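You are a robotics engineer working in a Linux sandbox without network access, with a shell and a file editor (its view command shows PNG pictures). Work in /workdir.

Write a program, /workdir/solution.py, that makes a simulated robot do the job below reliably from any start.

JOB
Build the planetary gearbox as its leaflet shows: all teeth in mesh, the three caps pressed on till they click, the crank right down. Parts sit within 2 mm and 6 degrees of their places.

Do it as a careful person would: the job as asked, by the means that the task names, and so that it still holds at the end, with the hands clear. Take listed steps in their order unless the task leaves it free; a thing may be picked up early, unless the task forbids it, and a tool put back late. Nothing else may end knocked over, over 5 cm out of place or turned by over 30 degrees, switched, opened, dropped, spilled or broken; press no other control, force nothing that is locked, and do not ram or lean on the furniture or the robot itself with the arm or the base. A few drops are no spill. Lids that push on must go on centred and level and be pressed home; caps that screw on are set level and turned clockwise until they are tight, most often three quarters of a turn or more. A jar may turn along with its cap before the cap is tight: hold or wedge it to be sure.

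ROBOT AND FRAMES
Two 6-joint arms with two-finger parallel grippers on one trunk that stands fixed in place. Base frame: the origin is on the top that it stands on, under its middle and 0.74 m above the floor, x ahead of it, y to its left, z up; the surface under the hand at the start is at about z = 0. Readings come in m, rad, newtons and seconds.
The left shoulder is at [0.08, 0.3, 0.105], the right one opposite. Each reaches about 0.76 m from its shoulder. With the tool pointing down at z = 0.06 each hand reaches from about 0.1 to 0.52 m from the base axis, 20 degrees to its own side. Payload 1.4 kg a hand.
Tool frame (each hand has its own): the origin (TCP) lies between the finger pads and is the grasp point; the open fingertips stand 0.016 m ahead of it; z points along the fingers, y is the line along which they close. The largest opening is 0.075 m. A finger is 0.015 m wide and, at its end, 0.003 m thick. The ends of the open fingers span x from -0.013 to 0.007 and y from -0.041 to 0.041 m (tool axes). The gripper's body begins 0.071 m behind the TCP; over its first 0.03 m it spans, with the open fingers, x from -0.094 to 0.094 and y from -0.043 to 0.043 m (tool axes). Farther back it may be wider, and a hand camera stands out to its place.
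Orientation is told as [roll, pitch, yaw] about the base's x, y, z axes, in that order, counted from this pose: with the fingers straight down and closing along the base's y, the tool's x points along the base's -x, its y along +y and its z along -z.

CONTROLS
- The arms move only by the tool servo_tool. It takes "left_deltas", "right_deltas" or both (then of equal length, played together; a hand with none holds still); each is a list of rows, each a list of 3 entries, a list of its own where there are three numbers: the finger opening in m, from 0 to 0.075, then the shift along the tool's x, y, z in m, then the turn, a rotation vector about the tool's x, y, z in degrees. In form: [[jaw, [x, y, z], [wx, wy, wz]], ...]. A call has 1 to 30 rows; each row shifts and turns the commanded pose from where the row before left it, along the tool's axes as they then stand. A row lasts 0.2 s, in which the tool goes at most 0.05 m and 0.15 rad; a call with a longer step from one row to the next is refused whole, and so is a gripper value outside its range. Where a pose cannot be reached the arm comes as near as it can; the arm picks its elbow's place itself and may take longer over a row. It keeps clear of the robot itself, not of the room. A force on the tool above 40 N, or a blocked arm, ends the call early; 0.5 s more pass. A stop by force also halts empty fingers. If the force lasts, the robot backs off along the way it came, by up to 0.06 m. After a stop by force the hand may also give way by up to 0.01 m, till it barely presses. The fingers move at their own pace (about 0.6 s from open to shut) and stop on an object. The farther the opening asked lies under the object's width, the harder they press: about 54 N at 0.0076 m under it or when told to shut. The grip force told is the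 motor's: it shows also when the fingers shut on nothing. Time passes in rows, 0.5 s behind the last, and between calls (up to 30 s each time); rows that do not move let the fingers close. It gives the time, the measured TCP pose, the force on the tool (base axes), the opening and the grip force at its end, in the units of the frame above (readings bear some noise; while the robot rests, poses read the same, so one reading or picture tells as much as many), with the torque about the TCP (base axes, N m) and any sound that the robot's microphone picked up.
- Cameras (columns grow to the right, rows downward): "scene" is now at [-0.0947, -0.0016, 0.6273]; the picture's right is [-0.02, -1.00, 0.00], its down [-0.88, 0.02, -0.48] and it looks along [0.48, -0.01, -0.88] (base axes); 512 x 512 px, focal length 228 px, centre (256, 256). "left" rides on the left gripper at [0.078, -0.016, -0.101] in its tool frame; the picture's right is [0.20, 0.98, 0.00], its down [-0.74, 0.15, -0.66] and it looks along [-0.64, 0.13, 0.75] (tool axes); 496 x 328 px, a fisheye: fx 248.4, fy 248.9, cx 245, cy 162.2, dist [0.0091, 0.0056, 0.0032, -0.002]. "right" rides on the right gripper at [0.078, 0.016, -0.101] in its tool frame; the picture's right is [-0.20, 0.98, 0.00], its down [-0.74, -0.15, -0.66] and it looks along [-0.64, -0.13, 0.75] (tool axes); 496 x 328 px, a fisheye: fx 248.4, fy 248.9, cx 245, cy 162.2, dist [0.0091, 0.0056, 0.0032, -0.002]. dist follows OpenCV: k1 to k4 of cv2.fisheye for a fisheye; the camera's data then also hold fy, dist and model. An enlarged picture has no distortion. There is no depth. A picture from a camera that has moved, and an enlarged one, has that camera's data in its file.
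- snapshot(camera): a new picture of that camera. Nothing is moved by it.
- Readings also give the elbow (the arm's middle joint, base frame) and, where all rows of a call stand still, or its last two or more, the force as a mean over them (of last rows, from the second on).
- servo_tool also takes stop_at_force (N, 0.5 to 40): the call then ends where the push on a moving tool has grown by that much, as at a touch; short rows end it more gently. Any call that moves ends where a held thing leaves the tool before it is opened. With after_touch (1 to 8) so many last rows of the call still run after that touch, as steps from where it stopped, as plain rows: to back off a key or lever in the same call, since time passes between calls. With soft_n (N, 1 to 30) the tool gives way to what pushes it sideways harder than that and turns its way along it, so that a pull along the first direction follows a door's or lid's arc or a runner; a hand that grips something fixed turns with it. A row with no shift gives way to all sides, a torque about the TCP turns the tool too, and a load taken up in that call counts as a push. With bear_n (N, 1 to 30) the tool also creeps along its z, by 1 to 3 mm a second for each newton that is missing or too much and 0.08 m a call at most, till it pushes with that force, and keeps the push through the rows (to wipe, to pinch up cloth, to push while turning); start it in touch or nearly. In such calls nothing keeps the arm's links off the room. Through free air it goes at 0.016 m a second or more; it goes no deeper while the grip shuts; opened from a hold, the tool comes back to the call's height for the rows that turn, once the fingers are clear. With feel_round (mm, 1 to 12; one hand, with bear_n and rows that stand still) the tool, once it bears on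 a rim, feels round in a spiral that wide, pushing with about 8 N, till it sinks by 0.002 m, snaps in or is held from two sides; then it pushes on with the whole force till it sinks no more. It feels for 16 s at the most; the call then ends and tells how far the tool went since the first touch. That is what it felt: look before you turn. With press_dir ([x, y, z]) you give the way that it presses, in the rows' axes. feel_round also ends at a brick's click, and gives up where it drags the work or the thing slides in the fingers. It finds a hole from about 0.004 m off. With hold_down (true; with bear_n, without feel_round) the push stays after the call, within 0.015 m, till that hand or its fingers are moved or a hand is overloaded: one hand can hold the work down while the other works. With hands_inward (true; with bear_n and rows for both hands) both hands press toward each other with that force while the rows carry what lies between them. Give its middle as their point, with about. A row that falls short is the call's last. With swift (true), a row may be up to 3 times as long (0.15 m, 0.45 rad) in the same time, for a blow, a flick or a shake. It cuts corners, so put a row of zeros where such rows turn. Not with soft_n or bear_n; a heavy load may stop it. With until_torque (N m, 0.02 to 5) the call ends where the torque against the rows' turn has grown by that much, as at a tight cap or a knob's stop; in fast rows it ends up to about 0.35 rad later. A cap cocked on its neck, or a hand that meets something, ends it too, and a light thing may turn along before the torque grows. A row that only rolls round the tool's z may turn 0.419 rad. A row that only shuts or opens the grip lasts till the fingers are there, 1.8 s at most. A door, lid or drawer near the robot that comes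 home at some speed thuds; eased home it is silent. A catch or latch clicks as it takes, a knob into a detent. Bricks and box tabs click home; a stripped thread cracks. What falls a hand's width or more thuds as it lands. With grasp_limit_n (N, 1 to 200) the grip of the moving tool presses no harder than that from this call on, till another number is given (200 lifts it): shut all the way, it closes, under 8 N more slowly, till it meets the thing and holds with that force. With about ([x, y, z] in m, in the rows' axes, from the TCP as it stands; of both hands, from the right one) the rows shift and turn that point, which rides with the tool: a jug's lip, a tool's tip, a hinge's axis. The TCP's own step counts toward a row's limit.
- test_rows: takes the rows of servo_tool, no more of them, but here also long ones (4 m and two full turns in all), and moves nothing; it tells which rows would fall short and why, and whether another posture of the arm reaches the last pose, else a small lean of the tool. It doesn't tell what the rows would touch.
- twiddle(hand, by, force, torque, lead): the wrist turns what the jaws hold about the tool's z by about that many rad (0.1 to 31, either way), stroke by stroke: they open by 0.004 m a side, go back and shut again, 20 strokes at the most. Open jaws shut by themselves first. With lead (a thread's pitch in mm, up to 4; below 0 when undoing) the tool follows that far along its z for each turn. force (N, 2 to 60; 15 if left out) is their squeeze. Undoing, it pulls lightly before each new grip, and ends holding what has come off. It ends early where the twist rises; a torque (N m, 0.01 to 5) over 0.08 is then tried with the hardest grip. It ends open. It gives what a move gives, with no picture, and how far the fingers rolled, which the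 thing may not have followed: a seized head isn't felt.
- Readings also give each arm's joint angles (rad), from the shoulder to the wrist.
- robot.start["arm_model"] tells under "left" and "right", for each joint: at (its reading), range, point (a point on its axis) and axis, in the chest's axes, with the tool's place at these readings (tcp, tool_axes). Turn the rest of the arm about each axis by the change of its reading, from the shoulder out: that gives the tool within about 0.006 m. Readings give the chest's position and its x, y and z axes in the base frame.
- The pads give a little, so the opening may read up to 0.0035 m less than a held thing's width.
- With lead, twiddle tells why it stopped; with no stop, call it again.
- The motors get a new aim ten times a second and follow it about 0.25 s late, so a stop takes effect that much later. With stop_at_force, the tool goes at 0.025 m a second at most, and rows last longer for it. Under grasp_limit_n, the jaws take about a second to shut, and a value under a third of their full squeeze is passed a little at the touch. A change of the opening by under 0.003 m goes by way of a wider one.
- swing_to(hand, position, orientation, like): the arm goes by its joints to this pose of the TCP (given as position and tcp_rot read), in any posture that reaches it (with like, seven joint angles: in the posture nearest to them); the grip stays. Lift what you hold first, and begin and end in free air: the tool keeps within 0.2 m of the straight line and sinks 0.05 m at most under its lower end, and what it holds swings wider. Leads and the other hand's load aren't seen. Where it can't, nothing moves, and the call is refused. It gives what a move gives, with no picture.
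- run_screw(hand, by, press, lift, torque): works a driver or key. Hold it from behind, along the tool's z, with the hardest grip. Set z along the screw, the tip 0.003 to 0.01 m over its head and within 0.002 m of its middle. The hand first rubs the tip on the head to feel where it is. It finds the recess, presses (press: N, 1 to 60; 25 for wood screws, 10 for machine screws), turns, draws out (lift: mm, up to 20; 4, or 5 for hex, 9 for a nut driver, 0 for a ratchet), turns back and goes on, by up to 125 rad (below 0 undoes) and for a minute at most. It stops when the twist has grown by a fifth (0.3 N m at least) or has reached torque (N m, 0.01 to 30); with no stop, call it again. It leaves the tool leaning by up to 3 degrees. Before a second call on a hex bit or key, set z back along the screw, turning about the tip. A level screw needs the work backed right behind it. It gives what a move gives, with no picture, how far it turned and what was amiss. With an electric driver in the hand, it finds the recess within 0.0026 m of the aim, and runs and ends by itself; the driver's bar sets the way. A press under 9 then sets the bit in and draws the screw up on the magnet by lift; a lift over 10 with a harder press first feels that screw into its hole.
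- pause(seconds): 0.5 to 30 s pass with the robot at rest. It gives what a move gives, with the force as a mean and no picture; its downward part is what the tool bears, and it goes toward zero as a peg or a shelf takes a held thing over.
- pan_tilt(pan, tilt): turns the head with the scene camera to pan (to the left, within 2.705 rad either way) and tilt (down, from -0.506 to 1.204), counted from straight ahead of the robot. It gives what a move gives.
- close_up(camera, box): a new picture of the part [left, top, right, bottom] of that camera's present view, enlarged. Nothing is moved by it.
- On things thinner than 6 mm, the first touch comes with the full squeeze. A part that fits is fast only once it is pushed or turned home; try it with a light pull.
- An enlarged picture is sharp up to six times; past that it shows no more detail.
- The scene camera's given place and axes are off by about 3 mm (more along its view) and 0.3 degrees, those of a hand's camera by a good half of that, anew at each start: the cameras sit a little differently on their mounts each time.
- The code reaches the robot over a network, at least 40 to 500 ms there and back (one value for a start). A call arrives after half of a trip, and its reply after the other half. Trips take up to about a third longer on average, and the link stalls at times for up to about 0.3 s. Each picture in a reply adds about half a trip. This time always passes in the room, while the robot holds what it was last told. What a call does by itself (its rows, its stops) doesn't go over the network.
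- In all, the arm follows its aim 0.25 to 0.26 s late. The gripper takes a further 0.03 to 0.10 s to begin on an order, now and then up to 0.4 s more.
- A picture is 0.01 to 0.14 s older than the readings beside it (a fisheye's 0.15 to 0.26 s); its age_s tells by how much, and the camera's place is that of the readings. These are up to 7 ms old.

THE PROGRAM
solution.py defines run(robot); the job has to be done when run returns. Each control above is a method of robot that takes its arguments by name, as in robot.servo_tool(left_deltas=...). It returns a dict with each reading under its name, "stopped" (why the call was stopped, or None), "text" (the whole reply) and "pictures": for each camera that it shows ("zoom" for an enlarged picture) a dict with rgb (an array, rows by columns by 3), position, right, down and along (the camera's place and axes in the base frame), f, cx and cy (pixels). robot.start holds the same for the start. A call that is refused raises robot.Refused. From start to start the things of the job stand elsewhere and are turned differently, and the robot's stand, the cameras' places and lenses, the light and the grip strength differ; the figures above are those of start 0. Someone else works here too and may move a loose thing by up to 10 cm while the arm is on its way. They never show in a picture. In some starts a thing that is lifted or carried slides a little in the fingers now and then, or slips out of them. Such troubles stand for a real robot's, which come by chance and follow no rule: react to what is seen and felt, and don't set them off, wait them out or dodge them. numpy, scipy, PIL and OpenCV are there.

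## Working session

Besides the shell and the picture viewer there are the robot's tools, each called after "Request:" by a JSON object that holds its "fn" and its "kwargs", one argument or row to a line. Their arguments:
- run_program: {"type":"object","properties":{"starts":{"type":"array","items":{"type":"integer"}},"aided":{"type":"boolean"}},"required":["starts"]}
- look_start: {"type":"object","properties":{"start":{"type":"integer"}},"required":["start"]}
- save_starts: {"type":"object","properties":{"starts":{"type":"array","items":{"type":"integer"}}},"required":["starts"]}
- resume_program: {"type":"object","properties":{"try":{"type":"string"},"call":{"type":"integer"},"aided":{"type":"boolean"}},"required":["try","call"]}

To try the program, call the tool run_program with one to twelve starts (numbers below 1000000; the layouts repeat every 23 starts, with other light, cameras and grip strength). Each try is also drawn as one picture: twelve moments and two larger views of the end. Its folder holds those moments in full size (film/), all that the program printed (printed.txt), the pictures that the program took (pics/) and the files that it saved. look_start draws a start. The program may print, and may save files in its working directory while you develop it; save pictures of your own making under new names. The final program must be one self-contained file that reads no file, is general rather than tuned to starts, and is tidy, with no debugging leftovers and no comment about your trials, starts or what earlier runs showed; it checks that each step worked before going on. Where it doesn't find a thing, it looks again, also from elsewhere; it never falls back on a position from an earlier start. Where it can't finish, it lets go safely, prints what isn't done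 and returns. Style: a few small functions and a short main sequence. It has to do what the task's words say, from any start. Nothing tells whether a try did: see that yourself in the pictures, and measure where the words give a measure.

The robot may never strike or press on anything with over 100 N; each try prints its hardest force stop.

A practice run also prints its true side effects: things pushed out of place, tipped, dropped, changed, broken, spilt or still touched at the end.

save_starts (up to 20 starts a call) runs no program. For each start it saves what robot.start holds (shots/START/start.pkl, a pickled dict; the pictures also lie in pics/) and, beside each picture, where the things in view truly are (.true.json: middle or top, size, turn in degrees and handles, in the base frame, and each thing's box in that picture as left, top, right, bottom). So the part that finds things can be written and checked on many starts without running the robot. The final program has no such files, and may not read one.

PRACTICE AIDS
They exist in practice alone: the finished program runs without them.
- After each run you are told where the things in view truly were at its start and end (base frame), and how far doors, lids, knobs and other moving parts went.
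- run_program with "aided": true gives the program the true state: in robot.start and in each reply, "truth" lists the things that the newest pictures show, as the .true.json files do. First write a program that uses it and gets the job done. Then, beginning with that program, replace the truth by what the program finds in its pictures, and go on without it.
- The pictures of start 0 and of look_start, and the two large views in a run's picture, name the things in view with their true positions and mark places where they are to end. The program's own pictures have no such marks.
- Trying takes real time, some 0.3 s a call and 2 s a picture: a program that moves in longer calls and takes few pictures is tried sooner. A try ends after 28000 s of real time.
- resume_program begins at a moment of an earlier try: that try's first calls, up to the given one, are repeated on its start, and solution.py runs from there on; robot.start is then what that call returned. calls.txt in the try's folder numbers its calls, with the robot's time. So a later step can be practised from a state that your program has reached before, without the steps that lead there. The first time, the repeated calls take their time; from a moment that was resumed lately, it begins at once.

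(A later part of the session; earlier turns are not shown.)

```bash
cd /workdir && cat src/80_take.py src/85_place.py src/90_main.py
```

```text
# ---------------------------------------------------------------- taking a part

STEADY = 12 * DEG


def spot(bench, arm, part):
    """Finds a loose part under the hand."""
    for margin in (0.025, 0.12):
        plan = Plan(arm.look(part.points, margin))
        fits = find(part.kind, plan, bench.screens(arm, part), part.points[:, 2].min())
        found = [new for new in (Part(part.kind, f.pose) for f in fits) if bench.is_new(new, plan.view, part)]
        if found:
            new = min(found, key=lambda new: norm(new.middle - part.middle))
            part.anchor = part.anchor if norm(new.middle - part.middle) < UNMOVED else None
            part.pose = new.pose
            if part.anchor is not None:
                part.pose = arm.learn_from(part)
            return
    raise Trouble(f"the {part.kind.name} is gone")


def go_to(bench, part, step):
    """Brings the best arm above a part and gives the move, planned on what its hand camera sees."""
    arm = None
    bench.sought.append(part.middle)
    for inertia in (1, 1, 4, 12, 30):
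        move = best_move(bench, part, step, inertia)
        tool = part.pose @ move.grasp.pose
        way = between(move.arm.tool, move.arm.lookout(tool, TRAVEL_HEIGHT))
        if move.arm is arm and norm(way[:2]) < 0.04 and abs(way[5]) < 0.6:
            return move
        arm, move.arm.jaw, move.arm.height = move.arm, OPEN, TRAVEL_HEIGHT
        bench.tried.append((arm, tool))
        bench.approach(arm, tool)
        spot(bench, arm, part)
        bench.tried.pop()
    bench.tried.append((arm, tool))
    raise Trouble(f"no hand gets above the {part.kind.name}")


def take(bench, arm, part, grasp):
    """Steers the open fingers round a part and grips it."""
    arm.jaw, planned, target = grasp.width + SPREAD, part.pose, part.pose @ grasp.pose
    bench.tried.append((arm, target))
    above = part.points[:, 2].max() - target[2, 3] + 0.022
    for height, tolerance in ((above, 2.5 * MM), (0, max(0.9 * MM, 0.05 * part.kind.radius))):
        for _ in range(4):
            arm.settle(raised(target, height), 0.7 * tolerance)
            if arm.tool[2, 3] > target[2, 3] + height + 8 * MM:
                raise Trouble(f"the hand does not get down to the {part.kind.name}")
            part.pose = bench.track(arm, part, arm.look(part.points, 8 * MM), 8 * MM)
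            if tilt(inv(planned) @ part.pose) > STEADY:
                raise Trouble(f"the {part.kind.name} has tipped")
            target = part.pose @ rz(yaw(inv(part.pose) @ planned)) @ grasp.pose
            note("reach", twist(inv(target) @ arm.tool), arm)
            if norm(between(arm.tool, raised(target, height))[:3]) < min(1.3 * tolerance, height + 1.3 * MM):
                break
    bench.loose.remove(part)
    bench.hold, part.anchor, arm.clicked = Hold(bench, arm, part, grasp, inv(target) @ part.pose), None, False
    arm.set_jaw(grasp.width - 8 * MM)
    bench.hold.check()


class Hold:
    """A part in a hand, with the number of tries left to fit it from this grip.
    It is carried so high that it stays clear of the assembly even if it swings down between the fingertips."""

    def __init__(self, bench, arm, part, grasp, in_hand):
        self.bench, self.arm, self.part, self.width, self.in_hand = bench, arm, part, grasp.width, in_hand
        self.tries = 2 if grasp.cost < CRAMPED else 0
        overhang = norm(apply(inv(FINGERTIPS) @ in_hand, part.kind.points)[:, ::2], axis=1).max()
        arm.height = max(TRAVEL_HEIGHT, 0.082 + overhang)

    def lift(self):
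        self.arm.move(raised(self.arm.tool, 0.014), 4 * MM, free=False)
        self.arm.rise()
        self.check()

    def is_lost(self):
        return self.arm.gap < self.width - 5.5 * MM

    def check(self):
        self.part.pose = self.arm.tool @ self.in_hand
        if self.is_lost():
            raise Trouble(f"the {self.part.kind.name} is not in the hand")

    @property
    def point(self):
        return (self.arm.tool @ self.in_hand)[:3, 3]

    def ways(self):
        return [Move(0, self.arm, Grasp(inv(self.in_hand), self.width, 0))]

    def tool_for(self, pose):
        return pose @ inv(self.in_hand)

    def miss(self, place):
        """Shift and turn of the part from a place on the base."""
        return twist(inv(self.bench.base.pose @ place) @ self.part.pose)

    def see_part(self, swing=TAU):
        """Measures the part in the hand, where it may have swung by some angle at most."""
        arm, part, before = self.arm, self.part, self.in_hand
        self.check()
        seen = self.bench.track(arm, part, arm.look(part.points, 10 * MM), 6 * MM)
        spin = yaw(inv(part.pose) @ seen)
        part.pose = seen @ rz(wrap(spin, part.kind.pitch) - spin)
        self.in_hand = inv(arm.tool) @ part.pose
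        if tilt(inv(before) @ self.in_hand) > swing:
            raise Trouble(f"the {part.kind.name} has swung in the fingers")

    def see_both(self, within=6 * MM):
        """Measures the part in the hand and the base under it."""
        self.see_part(STEADY)
        self.bench.see_base(self.arm, within, [self.part])
        self.check()

    def let_go(self, opening):
        self.bench.hold = None
        self.bench.loose.append(self.part)
        self.arm.set_jaw(self.width + opening)
        self.arm.move(raised(self.arm.tool, 0.012), 5 * MM, free=False)
# ---------------------------------------------------------------- putting it in its place

ENTERED = 1.3 * MM


def put_down(hold, step):
    """Lowers the held part till the table holds it back, to be taken anew."""
    arm, goal = hold.arm, detour_move(hold.bench, hold.part, hold.ways(), step).goal
    hold.bench.approach(arm, hold.tool_for(goal))
    with suppress(Trouble):
        hold.see_part()
    for height in np.array([52, 41, 30, 19, 8, -3]) * MM:
        tool = hold.tool_for(raised(goal, height))
        arm.move(tool, 0.015 if height > 0.05 else 3 * MM, free=False)
        if arm.tool[2, 3] > tool[2, 3] + 7 * MM and height < 0.05:
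            break
    hold.check()
    hold.let_go(SPREAD)


def bring(hold, step, goal):
    """Carries the held part over the base, the crank at first beside the hexagon that it would hide; gives the
    part's place on the base, in step with the teeth as they now stand."""
    bench, arm = hold.bench, hold.arm
    place = inv(bench.base.pose) @ goal
    tool = hold.tool_for(goal) @ frame((0, 0.028 * arm.sign * (step.kind is CRANK), 0))
    bench.approach(arm, tool)
    if arm.height > 0.13:
        hold.see_part(STEADY)
        arm.move(arm.lookout(tool, max(TRAVEL_HEIGHT, 0.07 + tool[2, 3] - goal[2, 3])))
    hold.see_both(0.05)
    if step.meets:
        bench.see_fitted(arm, step.meets, [hold.part])
    place = inv(bench.base.pose) @ step.nearest_place(bench, bench.base.pose @ place)
    arm.move(hold.tool_for(raised(bench.base.pose @ place, step.entry + 0.01)))
    hold.see_both()
    return place


def take_aim(hold, gate, tolerance):
    """Hovers just above a gate, so that a dip of the shoulder leads into it."""
    bench, arm, kind = hold.bench, hold.arm, hold.part.kind
    for k in range(7):
        miss = hold.miss(gate)
        note("aim", miss, arm)
        if miss[2] < -ENTERED:
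            return
        slant = norm(miss[3:5])
        if 0.6 * MM + slant * kind.radius < miss[2] < 7 * MM and norm(miss[:2]) < 3.5 * MM and slant < 1.5 * DEG:
            J, spin = arm.motion(hold.point), -miss[5] * (kind.repeats and abs(miss[5]) > 0.7 * DEG)
            way = (bench.base.pose @ gate)[:3, 3] - hold.point - spin * J[:3, 5]
            wrist = solve(J[:3, [1, 3, 4]], way)[1:]
            if norm(J[:2, 3:5] @ wrist) < tolerance * (1 + k / 6) and not spin:
                return
            arm.trim_wrist(np.r_[wrist, spin], np.r_[0.65 * tolerance / norm(J[:2, 3:5], axis=0), 5e-3])
        else:
            arm.settle(hold.tool_for(bench.base.pose @ raised(gate, 4 * MM)), 1.8 * MM)
        hold.see_both()


def thread(hold, gate, tolerance):
    """Dips the held part through a gate; where it meets the rim it is rocked, then lifted and aimed a little aside."""
    def entered():
        hold.see_both()
        note("dip", hold.miss(gate), hold.arm)
        return hold.miss(gate)[2] < -ENTERED

    for k in range(7):
        take_aim(hold, gate @ frame(apply(rz(2.4 * k), (0.3 * MM * np.sqrt(max(0, k - 1)), 0, 0))), tolerance)
        hold.arm.dip(hold.point, hold.miss(gate)[2] + 4 * MM)
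        if entered():
            return
        hold.arm.bear(hold.point, 5, 0.02)
        if entered():
            return
        hold.arm.dip(hold.point, -4 * MM)
        hold.see_both()
    raise Trouble(f"the {hold.part.kind.name} does not go in")


def lower(hold, place, forces):
    """Slides the held part down to a place, rocking it where it sticks."""
    for force in forces:
        miss = hold.miss(place)
        if miss[2] < MM and norm(miss[:2]) < 1.3 * MM:
            break
        if force and miss[2] > MM:
            hold.arm.bear(hold.point, force, 0.018)
        hold.arm.move(hold.tool_for(hold.bench.base.pose @ raised(place, -1.5 * MM)), 2 * MM, free=False)
        hold.see_both()
        note("lower", hold.miss(place), hold.arm)


def seat(hold, step):
    """Lowers a part that has entered, presses it ever harder till it clicks if it needs that, and lets go."""
    place = inv(hold.bench.base.pose) @ step.nearest_place(hold.bench, hold.part.pose)
    if step.kind is CRANK:
        place = place @ rz(-past_post(place))
    try:
        lower(hold, raised(place, step.let_go), (0,) if step.kind is CAP else (0, 5, 8))
        for force in step.presses:
            if not hold.arm.clicked:
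                hold.arm.bear(hold.point, force)
    finally:
        hold.let_go(RELEASE)
    hold.part.pose = raised(hold.part.pose, -step.let_go)


def inspect(bench, arm, part, step):
    """Whether a part that was let go sits in its place; if so, it counts as fitted from now on."""
    arm.jaw, on_base = OPEN, inv(bench.base.pose) @ part.pose
    arm.move(raised(arm.tool, max(0, part.points[:, 2].max(initial=0.045) + 0.022 - arm.tool[2, 3])))
    bench.see_base(arm, 6 * MM, [part])
    part.pose = bench.base.pose @ on_base
    part.pose = bench.track(arm, part, arm.look(part.points, 14 * MM), 8 * MM)
    miss = step.miss(bench, part)
    note("sits", miss, arm)
    height, slant = 2.5 if arm.clicked else 1.6, 5.5 if part.kind in (SUN, CRANK) else 3.5
    if norm(miss[:2]) < 1.8 * MM and miss[2] < height * MM and norm(miss[3:5]) < slant * DEG:
        bench.loose.remove(part)
        bench.fitted.append(part)
    return part in bench.fitted


def is_threaded(hold, step):
    """Whether a part that has to be pressed home is on its post already, so that it must not be pulled at."""
    hold.check()
    if not step.presses or norm(step.miss(hold.bench, hold.part)[:2]) > 0.015:
        return False
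    hold.see_both(0.015)
    miss = step.miss(hold.bench, hold.part)
    return norm(miss[:2]) < 2.5 * MM and miss[2] < step.entry - ENTERED


def deliver(hold, step):
    """Threads the held part into its place; where that cannot be done from this grip, it is put down instead."""
    hold.lift()
    if hold.tries:
        hold.tries -= 1
        hold.see_part()
        move = direct_move(hold.bench, hold.ways(), step, hold.bench.obstacles(), np.inf)
        if move:
            place = bring(hold, step, move.goal)
            for height, tolerance in step.gates:
                thread(hold, raised(place, height), tolerance)
            return True
    put_down(hold, step)
    return False
# ---------------------------------------------------------------- the job

ATTEMPTS = 12


def attempt(bench, step):
    """One go at a step; true if its part now sits in its place. One that is about there gets a second look first."""
    if not bench.hold:
        part = bench.nearest(step.kind)
        move = go_to(bench, part, step)
        if norm(step.miss(bench, part)[:2]) < 0.03:
            bench.see_base(move.arm, 0.05, [part])
            if inspect(bench, move.arm, part, step):
                return True
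        take(bench, move.arm, part, move.grasp)
    hold = bench.hold
    if not (is_threaded(hold, step) or deliver(hold, step)):
        return False
    seat(hold, step)
    return inspect(bench, hold.arm, hold.part, step)


def accomplish(bench, steps):
    """Works at the first of the steps till its part sits. After any trouble the loose parts are sought anew."""
    bench.setbacks, bench.tried, bench.sought, troubled = 0, [], [], False
    for _ in range(ATTEMPTS):
        try:
            if troubled or not bench.nearest(steps[0].kind):
                bench.survey([step.kind for step in steps])
            troubled = False
            if attempt(bench, steps[0]):
                return True
        except (Trouble, bench.robot.Refused) as trouble:
            print(f"Fitting the {steps[0].kind.name}: {trouble}.")
            bench.setbacks, troubled = bench.setbacks + 1, True
    return False


def withdraw(bench, steps):
    """Puts down what is still held and takes the hands clear."""
    if bench.hold and not bench.hold.is_lost():
        with suppress(Trouble, bench.robot.Refused):
            put_down(bench.hold, steps[0])
    for arm in bench.arms:
        with suppress(Trouble, bench.robot.Refused):
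            bench.park(arm)


def run(robot):
    bench, steps = Bench(robot), list(STEPS)
    for arm in bench.arms:
        arm.find_own_fingers()
    while steps and accomplish(bench, steps):
        steps.pop(0)
    withdraw(bench, steps)
    print("Not fitted: " + ", ".join(step.kind.name for step in steps) if steps else "The gearbox is built.")
```

```bash
cd /workdir && cat src/20_meshes.py src/30_vision.py src/35_find.py
```

```text
# ---------------------------------------------------------------- meshes

class Mesh:
    """A surface of quads, made of lofts: stacks of closed outlines with equally many corners.
    What is whiter than its surroundings by more than the glare is taken for a reflection in it."""

    def __init__(self, lofts, creases=True, glare=256):
        quads, edges, nv, nq = [], [], 0, 0
        for m, n, _ in map(np.shape, lofts):
            v, q = nv + np.arange(m * n).reshape(m, n), nq + np.arange((m - 1) * n).reshape(m - 1, n)
            w = np.roll(v, -1, 1)
            quads.append(np.stack([v[:-1], w[:-1], w[1:], v[1:]], -1).reshape(-1, 4))
            edges.append(np.stack([v[1:-1], w[1:-1], q[:-1], q[1:]], -1).reshape(-1, 4))
            edges.append(np.stack([v[:-1], v[1:], q, np.roll(q, 1, 1)], -1).reshape(-1, 4))
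            nv, nq = nv + v.size, nq + q.size
        self.lofts, self.glare, self.vertices = lofts, glare, np.vstack([L.reshape(-1, 3) for L in lofts])
        self.edges, self.quads = np.vstack(edges), self.vertices[np.vstack(quads)]
        across = np.cross(self.quads[:, 2] - self.quads[:, 0], self.quads[:, 3] - self.quads[:, 1])
        self.middles, self.normals, self.areas = self.quads.mean(1), unit(across), norm(across, axis=1)
        self.sharp = creases & ((self.normals[self.edges[:, 2]] * self.normals[self.edges[:, 3]]).sum(1) < 0.6)

    def scatter(self, count):
        """Points spread over the surface."""
        chance = np.random.default_rng(0)
        a, b, c, d = chance.choice(self.quads, count, p=self.areas / self.areas.sum()).transpose(1, 0, 2)
        s, t = chance.random((2, count, 1))
        return (a + s * (b - a)) * (1 - t) + (d + s * (c - d)) * t

    def facing(self, T):
        """Which quads face the camera; T is the mesh's pose in the camera's axes."""
        return ((inv(T)[:3, 3] - self.middles) * self.normals).sum(1) > 0

    def hides(self, T, points):
        """Which of the points (camera axes) lie behind the mesh."""
        front = self.facing(T)
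        quads, normals = apply(T, self.quads[front]), self.normals[front] @ T[:3, :3].T
        near = (points - 0.4 * MM * unit(points)).astype(np.float32)
        hidden = near @ normals.T.astype(np.float32) < np.float32((quads.mean(1) * normals).sum(1) - 0.03 * MM)
        for i in range(4):
            hidden &= near @ unit(np.cross(quads[:, i], quads[:, i - 1])).T.astype(np.float32) >= 0
        return hidden.any(1)

    def outline(self, pose, view, others=(), count=700):
        """Points (mesh axes) on the edges that a view shows, their normals in the picture and their spacing."""
        T = view.inverse @ pose
        left, right = self.facing(T)[self.edges[:, 2:]].T
        ends = view.project(pose, self.vertices)[self.edges[:, :2]]
        inside = ((ends.max(1) > 0) & (ends.min(1) < len(view.rgb))).all(1) & view.covers(ends, -1500).all(1)
        shown = ((left != right) | (left & self.sharp)) & inside
        along = ends[shown, 1] - ends[shown, 0]
        way = np.r_[0, np.cumsum(norm(along, axis=1))]
        spacing = max(1.5, way[-1] / count)
        i, t = np.divmod(np.interp(np.arange(0.5, way[-1], spacing), way, np.arange(len(way))), 1)
        i = i.astype(int)
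        first, last = self.vertices[self.edges[shown, :2][i].T]
        points, rim = first + t[:, None] * (last - first), (left != right)[shown][i]
        uv = view.project(pose, points)
        keep = view.covers(uv, 5)
        for mesh, where in [(self, pose), *others]:
            keep[keep] = ~mesh.hides(view.inverse @ where, apply(T, points[keep]))
        keep &= rim | (KDTree(uv[keep & rim]).query(uv)[0] > 3.5)
        return points[keep], unit(along[i[keep]])[:, ::-1] * (1, -1), spacing


def arc(radius, first, last, count, at=(0, 0)):
    angles = np.linspace(first, last, count) * DEG
    return radius * np.c_[np.cos(angles), np.sin(angles)] + at


def loft(sections):
    """Sections are (outline, height), in millimetres."""
    return np.array([np.c_[xy, np.full(len(xy), z)] for xy, z in sections]) * MM


def lathe(profile, sides=48, at=(0, 0)):
    return loft([(arc(r, 0, 360, sides + 1, at)[:-1], z) for r, z in profile])


def solid(*sections):
    (bottom, low), (top, high) = sections[0], sections[-1]
    return loft([(0 * bottom + bottom.mean(0), low), *sections, (0 * top + top.mean(0), high)])


def mirrored(*half):
    return np.vstack([np.multiply(half, (1.0, -1.0)), half[::-1]])


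def around(piece, count, first=0.0):
    return [apply(rz(first + k * TAU / count), piece) for k in range(count)]


def teeth(count, full, thin, low):
    full, thin = mirrored(*full), mirrored(*thin)
    return around(solid((thin, low), (full, low + 1.85), (full, low + 12.15), (thin, low + 14)), count)


def base_mesh():
    plate = np.vstack([arc(14.1, 0, 90, 9, (57.9, 57.9)) @ rz(-k * TAU / 4)[:2, :2] for k in range(4)])
    seat = lathe([(15, 8.5), (14.45, 8.5), (14.45, 11.3), (11.45, 11.3), (11.45, 8.5), (11, 8.5)])
    post = lathe([(9, 8.5), (8, 8.5), (8, 16), (5, 16), (5, 30), (4.33, 31), (3.4, 31), (3.4, 43.6), (2.43, 45),
                  (0, 45)], 24, (33.75, 0))
    ledge, wall, lip = (mirrored((a, 9), (b, 9)) for a, b in ((55.9, 62.4), (62.4, 67), (63.95, 67)))
    return Mesh([solid((plate, 2.1), (plate, 8.5)), seat, *around(post, 3, TAU / 4),
                 *around(solid((ledge, 8.5), (ledge, 16)), 3, -TAU / 4),
                 *around(solid((wall, 8.5), (wall, 19.8), (lip, 22.1)), 3, -TAU / 4)])


def bearing_mesh():
    seal = [(9.37, 7), (9.37, 6.95), (6.04, 6.95), (6.04, 7)]
    return Mesh([lathe([(5, 0.2), (11, 0.2), (11, 7), *seal, (4, 7), (4, 0.2), (5, 0.2)])], glare=45)


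def ring_mesh():
    return Mesh([lathe([(57, 0), (61.8, 0), (61.8, 14), (55.64, 14), (55.64, 0), (57, 0)], 84),
                 *teeth(42, [(50.96, 0.93), (55.6, 3.37)], [(52.13, 0.34), (55.6, 1.3)], 0)])


def planet_mesh():
    full, thin = [(15.4, 1.98), (18.2, 2.04), (21.06, 0.59)], [(15.4, 0.68), (17.5, 0.62), (19.74, 0.2)]
    return Mesh([lathe([(7, 0), (15.7, 0), (15.7, 14), (5.84, 14), (5.84, 0), (7, 0)], 30), *teeth(15, full, thin, 0)])


def sun_mesh():
    return Mesh([lathe([(0, 0), (2.7, 0), (3.7, 1), (3.7, 6.85), (11.88, 6.85), (11.88, 20.85), (9.03, 20.85),
                        (9.03, 40.7), (8, 42.1), (0, 42.1)], 36),
                 lathe([(7.1, 42.1), (6.96, 42.1), (6.96, 52), (5.44, 54), (0, 54)], 6),
                 *teeth(12, [(11.6, 1.76), (14.5, 2.01), (17.29, 0.54)], [(11.6, 0.6), (14, 0.58), (16, 0.19)], 6.85)])


def carrier_mesh():
    third = np.vstack([arc(9, 0, 180, 13, (0, 51.9)), arc(18, 120, 180, 9)])
    shape = np.vstack([third @ rz(-k * TAU / 3)[:2, :2] for k in range(3)])
    return Mesh([solid((shape, 0), (shape, 4.5)), lathe([(10, 4.5), (9.45, 4.5), (9.45, 0)]),
                 *around(lathe([(4.5, 4.5), (3.8, 4.5), (3.8, 0)], 24, (33.75, 0)), 3, TAU / 4)])


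def cap_mesh():
    return Mesh([lathe([(0, 8.7), (3.85, 8.7), (3.85, 0), (8, 0), (8, 11.58), (7, 12.13), (0, 13)])])


def crank_mesh():
    shape = np.vstack([arc(9, -85.2, 85.2, 17, (48, 0)), arc(13, 85.2, 274.8, 25)])
    return Mesh([solid((shape, 0), (shape, 9.4)), lathe([(8, 9.4), (7.5, 9.4), (7.5, 0)], 6),
                 lathe([(6.65, 9.4), (7.94, 30.1), (6.56, 32.3), (0, 32.3)], 32, (48, 0))])


# Sections of a finger in the tool's axes (mm): z, front, back, inner face, outer face in front and at the back.
FINGER = np.array([[-71, 6.5, -80, 4, 25, 15], [-43.3, 6.5, -55.7, 2.66, 21.24, 12], [-9.7, 6.6, -26.4, 0.6, 7.23, 6.5],
                   [13.7, 6.6, -5.5, -0.14, 3.29, 2.8], [15.2, 6.6, -3.75, 0.05, 2.65, 2.4],
                   [15.7, 4.15, -2.85, 0.26, 1.8, 1.8]])


def finger_mesh(gap):
    one = solid(*[(np.array([(back, inner), (front, inner), (front, thick), (back, thin)]) + (0, gap / 2 / MM), z)
                  for z, front, back, inner, thick, thin in FINGER])
    return Mesh([one, one[:, ::-1] * (1, -1, 1)], creases=False)
# ---------------------------------------------------------------- fitting meshes to pictures

Fit = namedtuple("Fit", "pose score length")
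NEAR_REACHES, FAR_REACHES = (10, 5, 3, 2), (16, 10, 6, 4, 3, 2)


def camera_pose(picture):
    axes = np.c_[picture["right"], picture["down"], picture["along"]]
    return frame(picture["position"], Rotation.from_matrix(axes).as_matrix())


def hues(rgb):
    """Logarithms of red over green and of green over blue."""
    return -np.diff(np.log(rgb + np.float32(4)), axis=-1)


class View:
    """A picture without distortion, with its camera's pose and colour cast."""

    def __init__(self, picture, pose, cast=0.0):
        self.rgb, self.pose, self.cast = picture["rgb"].astype(np.float32), pose, cast
        self.f, self.centre = picture["f"], np.array([picture["cx"], picture["cy"]]) - 0.5
        self.white = np.median(self.rgb[::8, ::8].min(2))

    @property
    def inverse(self):
        return inv(self.pose)

    def pixels(self, seen):
        return self.centre + self.f * seen[..., :2] / np.maximum(seen[..., 2:], MM)

    def project(self, pose, points):
        return self.pixels(apply(self.inverse @ pose, points))

    def covers(self, uv, margin=0):
        return ((uv >= margin) & (uv <= len(self.rgb) - 1 - margin)).all(-1)

    def sample(self, uv):
        return cv2.remap(self.rgb, uv.astype(np.float32), None, cv2.INTER_CUBIC, borderMode=cv2.BORDER_REPLICATE)

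    def edges_near(self, uv, normals, reach, glare):
        """Offsets along the normals and weights of the three clearest colour steps near each pixel."""
        steps = np.arange(-reach - 2, reach + 2.1, 0.5)
        line, aside = uv[:, None] + steps[:, None] * normals[:, None], normals[:, None, ::-1] * (1, -1)
        colour = sum(self.sample(line + k * aside) for k in (-1, 0, 1))
        colour /= np.maximum(1, colour.min(2, keepdims=True) / 3 / (self.white + glare))
        slope = norm(colour[:, 4:] + colour[:, 3:-1] - colour[:, 1:-3] - colour[:, :-4], axis=2) / 9
        a, b, c = slope[:, :-2], slope[:, 1:-1], slope[:, 2:]
        peaks = b * ((b >= a) & (b > c) & (b > 3) & (b > 0.25 * b.max(1, keepdims=True)))
        offsets = steps[3:-3] + 0.25 * (a - c) / np.minimum(a - 2 * b + c, -1e-3)
        best = np.argsort(-peaks, 1)[:, :3]
        clear = np.clip(colour.mean((1, 2))[:, None] / 27, 8, 15)
        weights = np.minimum(peaks / clear, 1) * (peaks / (peaks.max(1, keepdims=True) + 1e-6))**0.8
        return np.take_along_axis(offsets, best, 1), np.take_along_axis(weights, best, 1)


class Match:
    """A mesh's edges in one view, paired with the colour steps near them."""

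    def __init__(self, view, pose, points, normals, reach, glare):
        self.view, self.points, self.normals, self.uv = view, points, normals, view.project(pose, points)
        self.offsets, self.weights = view.edges_near(self.uv, normals, reach, glare)

    def equations(self, pose, spread):
        """For each point: its motion with the pose, how many pixels it is off, and its weight."""
        T = self.view.inverse @ pose
        seen = apply(T, self.points)
        misses = self.offsets - ((self.view.pixels(seen) - self.uv) * self.normals).sum(1, keepdims=True)
        weights = self.weights * np.maximum(1 - (misses / spread)**2, 0)**2
        slant = (self.normals * seen[:, :2]).sum(1) / seen[:, 2]
        shift = self.view.f / seen[:, 2:] * np.c_[self.normals, -slant] @ T[:3, :3]
        likeliest = np.arange(len(seen)), weights.argmax(1)
        return np.c_[shift, np.cross(self.points, shift), misses[likeliest], weights[likeliest]]


def fit(mesh, guess, views, others=(), reaches=NEAR_REACHES, doubt=(0.02, 0.02, 0.02, 0.2, 0.2, 0.2)):
    """The pose near the guess at which the mesh's edges lie on those in the views, and how well (0 to 1)."""
    pose, prior = guess, np.diag(1 / np.square(doubt))
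    for k, reach in enumerate(reaches):
        if k % 2 == 0:
            outlines = [(view, *mesh.outline(pose, view, others)) for view in views]
        matches = [Match(view, pose, points, normals, reach, mesh.glare)
                   for view, points, normals, _ in outlines if len(points) > 15]
        if not matches:
            return Fit(guess, 0.0, 1e3)
        for spread in reach * np.array([1.8, 1.4, 1.1, 0.9, 0.75]):
            rows = np.vstack([match.equations(pose, spread) for match in matches])
            J, miss, weight = rows[:, :6], rows[:, 6], rows[:, 7] / spread**2
            step = solve(J.T * weight @ J + prior, J.T @ (weight * miss) + prior @ twist(inv(pose) @ guess))
            pose = pose @ untwist(step)
    return Fit(pose, rows[:, 7].mean(), sum(len(points) * spacing for _, points, _, spacing in outlines))


def slide(mesh, guess, view, others, distance, level=False):
    """The guess shifted by up to a distance, across the view or level, to where most of its edges meet colour steps."""
    points, normals, _ = mesh.outline(guess, view, others, 400)
    size = int(len(view.rgb) / max(2.0, view.f * distance / (view.inverse @ guess)[2, 3] / 20))
    small = cv2.resize(view.rgb, (size, size), interpolation=cv2.INTER_AREA)
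    slopes = cv2.Sobel(small, -1, 1, 0) + 1j * cv2.Sobel(small, -1, 0, 1)
    grain = np.pad((slopes**2).sum(2) / ((abs(slopes)**2).sum(2) + 60**2), 1)
    shifts = np.mgrid[-20:21, -20:21].reshape(2, -1).T * distance / 20 @ (frame() if level else view.pose)[:3, :2].T
    uv = view.project(frame(), apply(guess, points) + shifts[:, None])
    u, v = ((uv + 0.5) * size / len(view.rgb) + 1).clip(0, size + 1).astype(int).T
    return frame(shifts[((normals @ (1, -1j))**2 @ grain[v, u]).real.argmax()]) @ guess
# ---------------------------------------------------------------- finding parts

LIT_WOOD, SHADED_WOOD = np.array([0.185, 0.31]), np.array([0.22, 0.37])
TABLE_CORNER, TABLE_SIZE = np.array([-0.1, -0.78]), (700, 1360)


def colour_cast(rgb, wood=LIT_WOOD):
    """A camera's colour cast, from the wood of the table in one of its pictures."""
    found, hue = hues(rgb[::3, ::3]).reshape(-1, 2), wood
    for radius in (0.2, 0.15, 0.1, 0.1):
        hue = np.median(np.vstack([hue, found[norm(found - hue, axis=1) < radius]]), axis=0)
    return hue - wood


class Plan:
    """A view laid onto the table's plane, one cell a millimetre."""

    def __init__(self, view):
        self.view = view
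        cells = np.dstack([*np.indices(TABLE_SIZE), np.zeros(TABLE_SIZE)]) * MM + (*TABLE_CORNER, 0)
        uv = view.project(frame(), cells)
        rgb = cv2.GaussianBlur(view.sample(uv).clip(0), None, 0.6)
        a, b = (hues(rgb) - view.cast).transpose(2, 0, 1)
        self.seen = view.covers(uv) & (rgb.sum(2) > 3)
        wood = (abs(a - 0.2) < 0.09) & (abs(b - 0.37) < 0.2) & self.seen
        grey, light = (abs(a) < 0.11) & (abs(b) < 0.18), rgb[..., 1] / np.median(np.r_[150, rgb[wood, 1]])
        self.masks = {"wood": wood, "dark": grey & (light < 0.7), "pale": grey & (light > 0.6),
                      "red": (a > 0.5) & (b < 0.6 * a), "orange": (a > 0.35) & (b > 0.6 * a) & (b < 2 * a),
                      "yellow": (b > 0.7) & (b > 2.6 * a), "blue": (a < -0.15) & (b < -0.2)}

    def blobs(self, kind):
        """Patches of a kind's colour and about its size: where they are, and the mask around them."""
        cell = kind.radius / 12
        _, labels, boxes, middles = cv2.connectedComponentsWithStats(np.uint8(self.masks[kind.colour] & self.seen))
        sizes = boxes[:, 2:4].max(1) * MM / kind.radius
        mask = np.float32(sizes < 4.4)[labels]
        mask = np.pad(cv2.resize(mask, None, fx=MM / cell, fy=MM / cell, interpolation=cv2.INTER_AREA), 46)
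        apart = np.hypot(*np.mgrid[-24:25, -24:25])
        kernel = np.exp(-((apart - 11) / 2.5)**2 if kind is RING else -(apart / 12)**2)
        swell = cv2.filter2D(mask, -1, kernel / kernel.sum())
        peaks = list(np.argwhere((swell > 0.04) & (swell == cv2.dilate(swell, np.ones((13, 13))))))
        for middle in middles[(sizes < 3) & (boxes[:, 4] * MM**2 > 0.5 * kind.radius**2), ::-1] * MM / cell + 46:
            if all(norm(middle - peak) > 4 for peak in peaks):
                peaks.append(middle.astype(int))
        return [(TABLE_CORNER + (np.array([i, j]) - 45.5) * cell, mask[i - 28:i + 29, j - 28:j + 29]) for i, j in peaks]


@lru_cache
def attitudes(kind):
    """Ways in which a part may lie, the upright ones first."""
    upright = [rz(a) for a in kind.spins(10 * DEG)]
    tilts = [t * DEG for t in (8, 17, 30, 50, 70, 90, 110, 135, 160) if t <= kind.most_tilt]
    toppled = [rz(a) @ rx(t) @ rz(s - a) for t in tilts for a in np.arange(18) * TAU / 18 for s in kind.spins(20 * DEG)]
    return upright, toppled + [R @ rx(np.pi) for R in upright if kind.most_tilt == 180]


def shadow(points, eye):
    """Where the rays from a camera through the points meet the table."""
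    return eye[:2] + (points[:, :2] - eye[:2]) * (eye[2] / (eye[2] - points[:, 2:]))


def cover(kind, attitude, floor, eye, spot, mask):
    """How well a part's silhouette can be shifted to cover a blob (0 to 1), and the pose at which it does."""
    cell = kind.radius / 12
    pose = raised(attitude, floor - (kind.points @ attitude[2, :3]).min())
    points = apply(pose, kind.painted)
    middle = points.mean(0)
    shift = spot + (eye[:2] - spot) * middle[2] / eye[2] - middle[:2]
    shape = np.zeros((45, 45), np.float32)
    shape[tuple(((shadow(points + (*shift, 0), eye) - spot) / cell + 22.5).astype(int).clip(0, 44).T)] = 1
    shared = cv2.matchTemplate(mask, shape, cv2.TM_CCORR)
    nearby = cv2.matchTemplate(mask, cv2.dilate(shape, None, iterations=3), cv2.TM_CCORR)
    _, share, _, (j, i) = cv2.minMaxLoc(shared / (shape.sum() + nearby - shared))
    return share, frame((*(shift + cell * np.array([i - 6, j - 6])), 0)) @ pose


def surest_first(fits):
    return sorted(fits, key=lambda f: (0.45 - f.score) * f.length)


def explain(kind, view, blob, others, floor):
    """Fits of a part to a blob, in the attitudes that cover it best. Upright ones are believed sooner."""
    fits, eye = [], view.pose[:3, 3]
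    reaches = FAR_REACHES if view.f / eye[2] > 2500 else NEAR_REACHES
    for group, lean, favour in zip(attitudes(kind), (0.03, 0.3), (0.1, 0)):
        floors = (floor, floor + 0.015, floor - 0.015) if len(group) < 4 or kind is RING else (floor,)
        covers = sorted((cover(kind, R, z, eye, *blob) for R in group for z in floors), key=lambda c: -c[0])
        for k, (share, guess) in enumerate(covers[:60]):
            if share < 0.45 + k / 400 or k >= 10 and any(f.score > 0.6 for f in fits):
                break
            pose, score, length = fit(kind.mesh, guess, [view], others, reaches, (0.01, 0.01, 0.01, lean, lean, 0.3))
            fits.append(Fit(pose, score + favour, length * share))
        if not covers or covers[0][0] < 0.3 or kind is not CAP and any(f.score > 0.76 for f in fits):
            break
    return surest_first(fits)


def find(kind, plan, others=(), floor=0.0):
    """Every part of a kind that a view shows, the surest first."""
    found = [best for blob in plan.blobs(kind) for best in explain(kind, plan.view, blob, others, floor)[:1]]
    return surest_first(f for f in found if f.score > 0.53)
```

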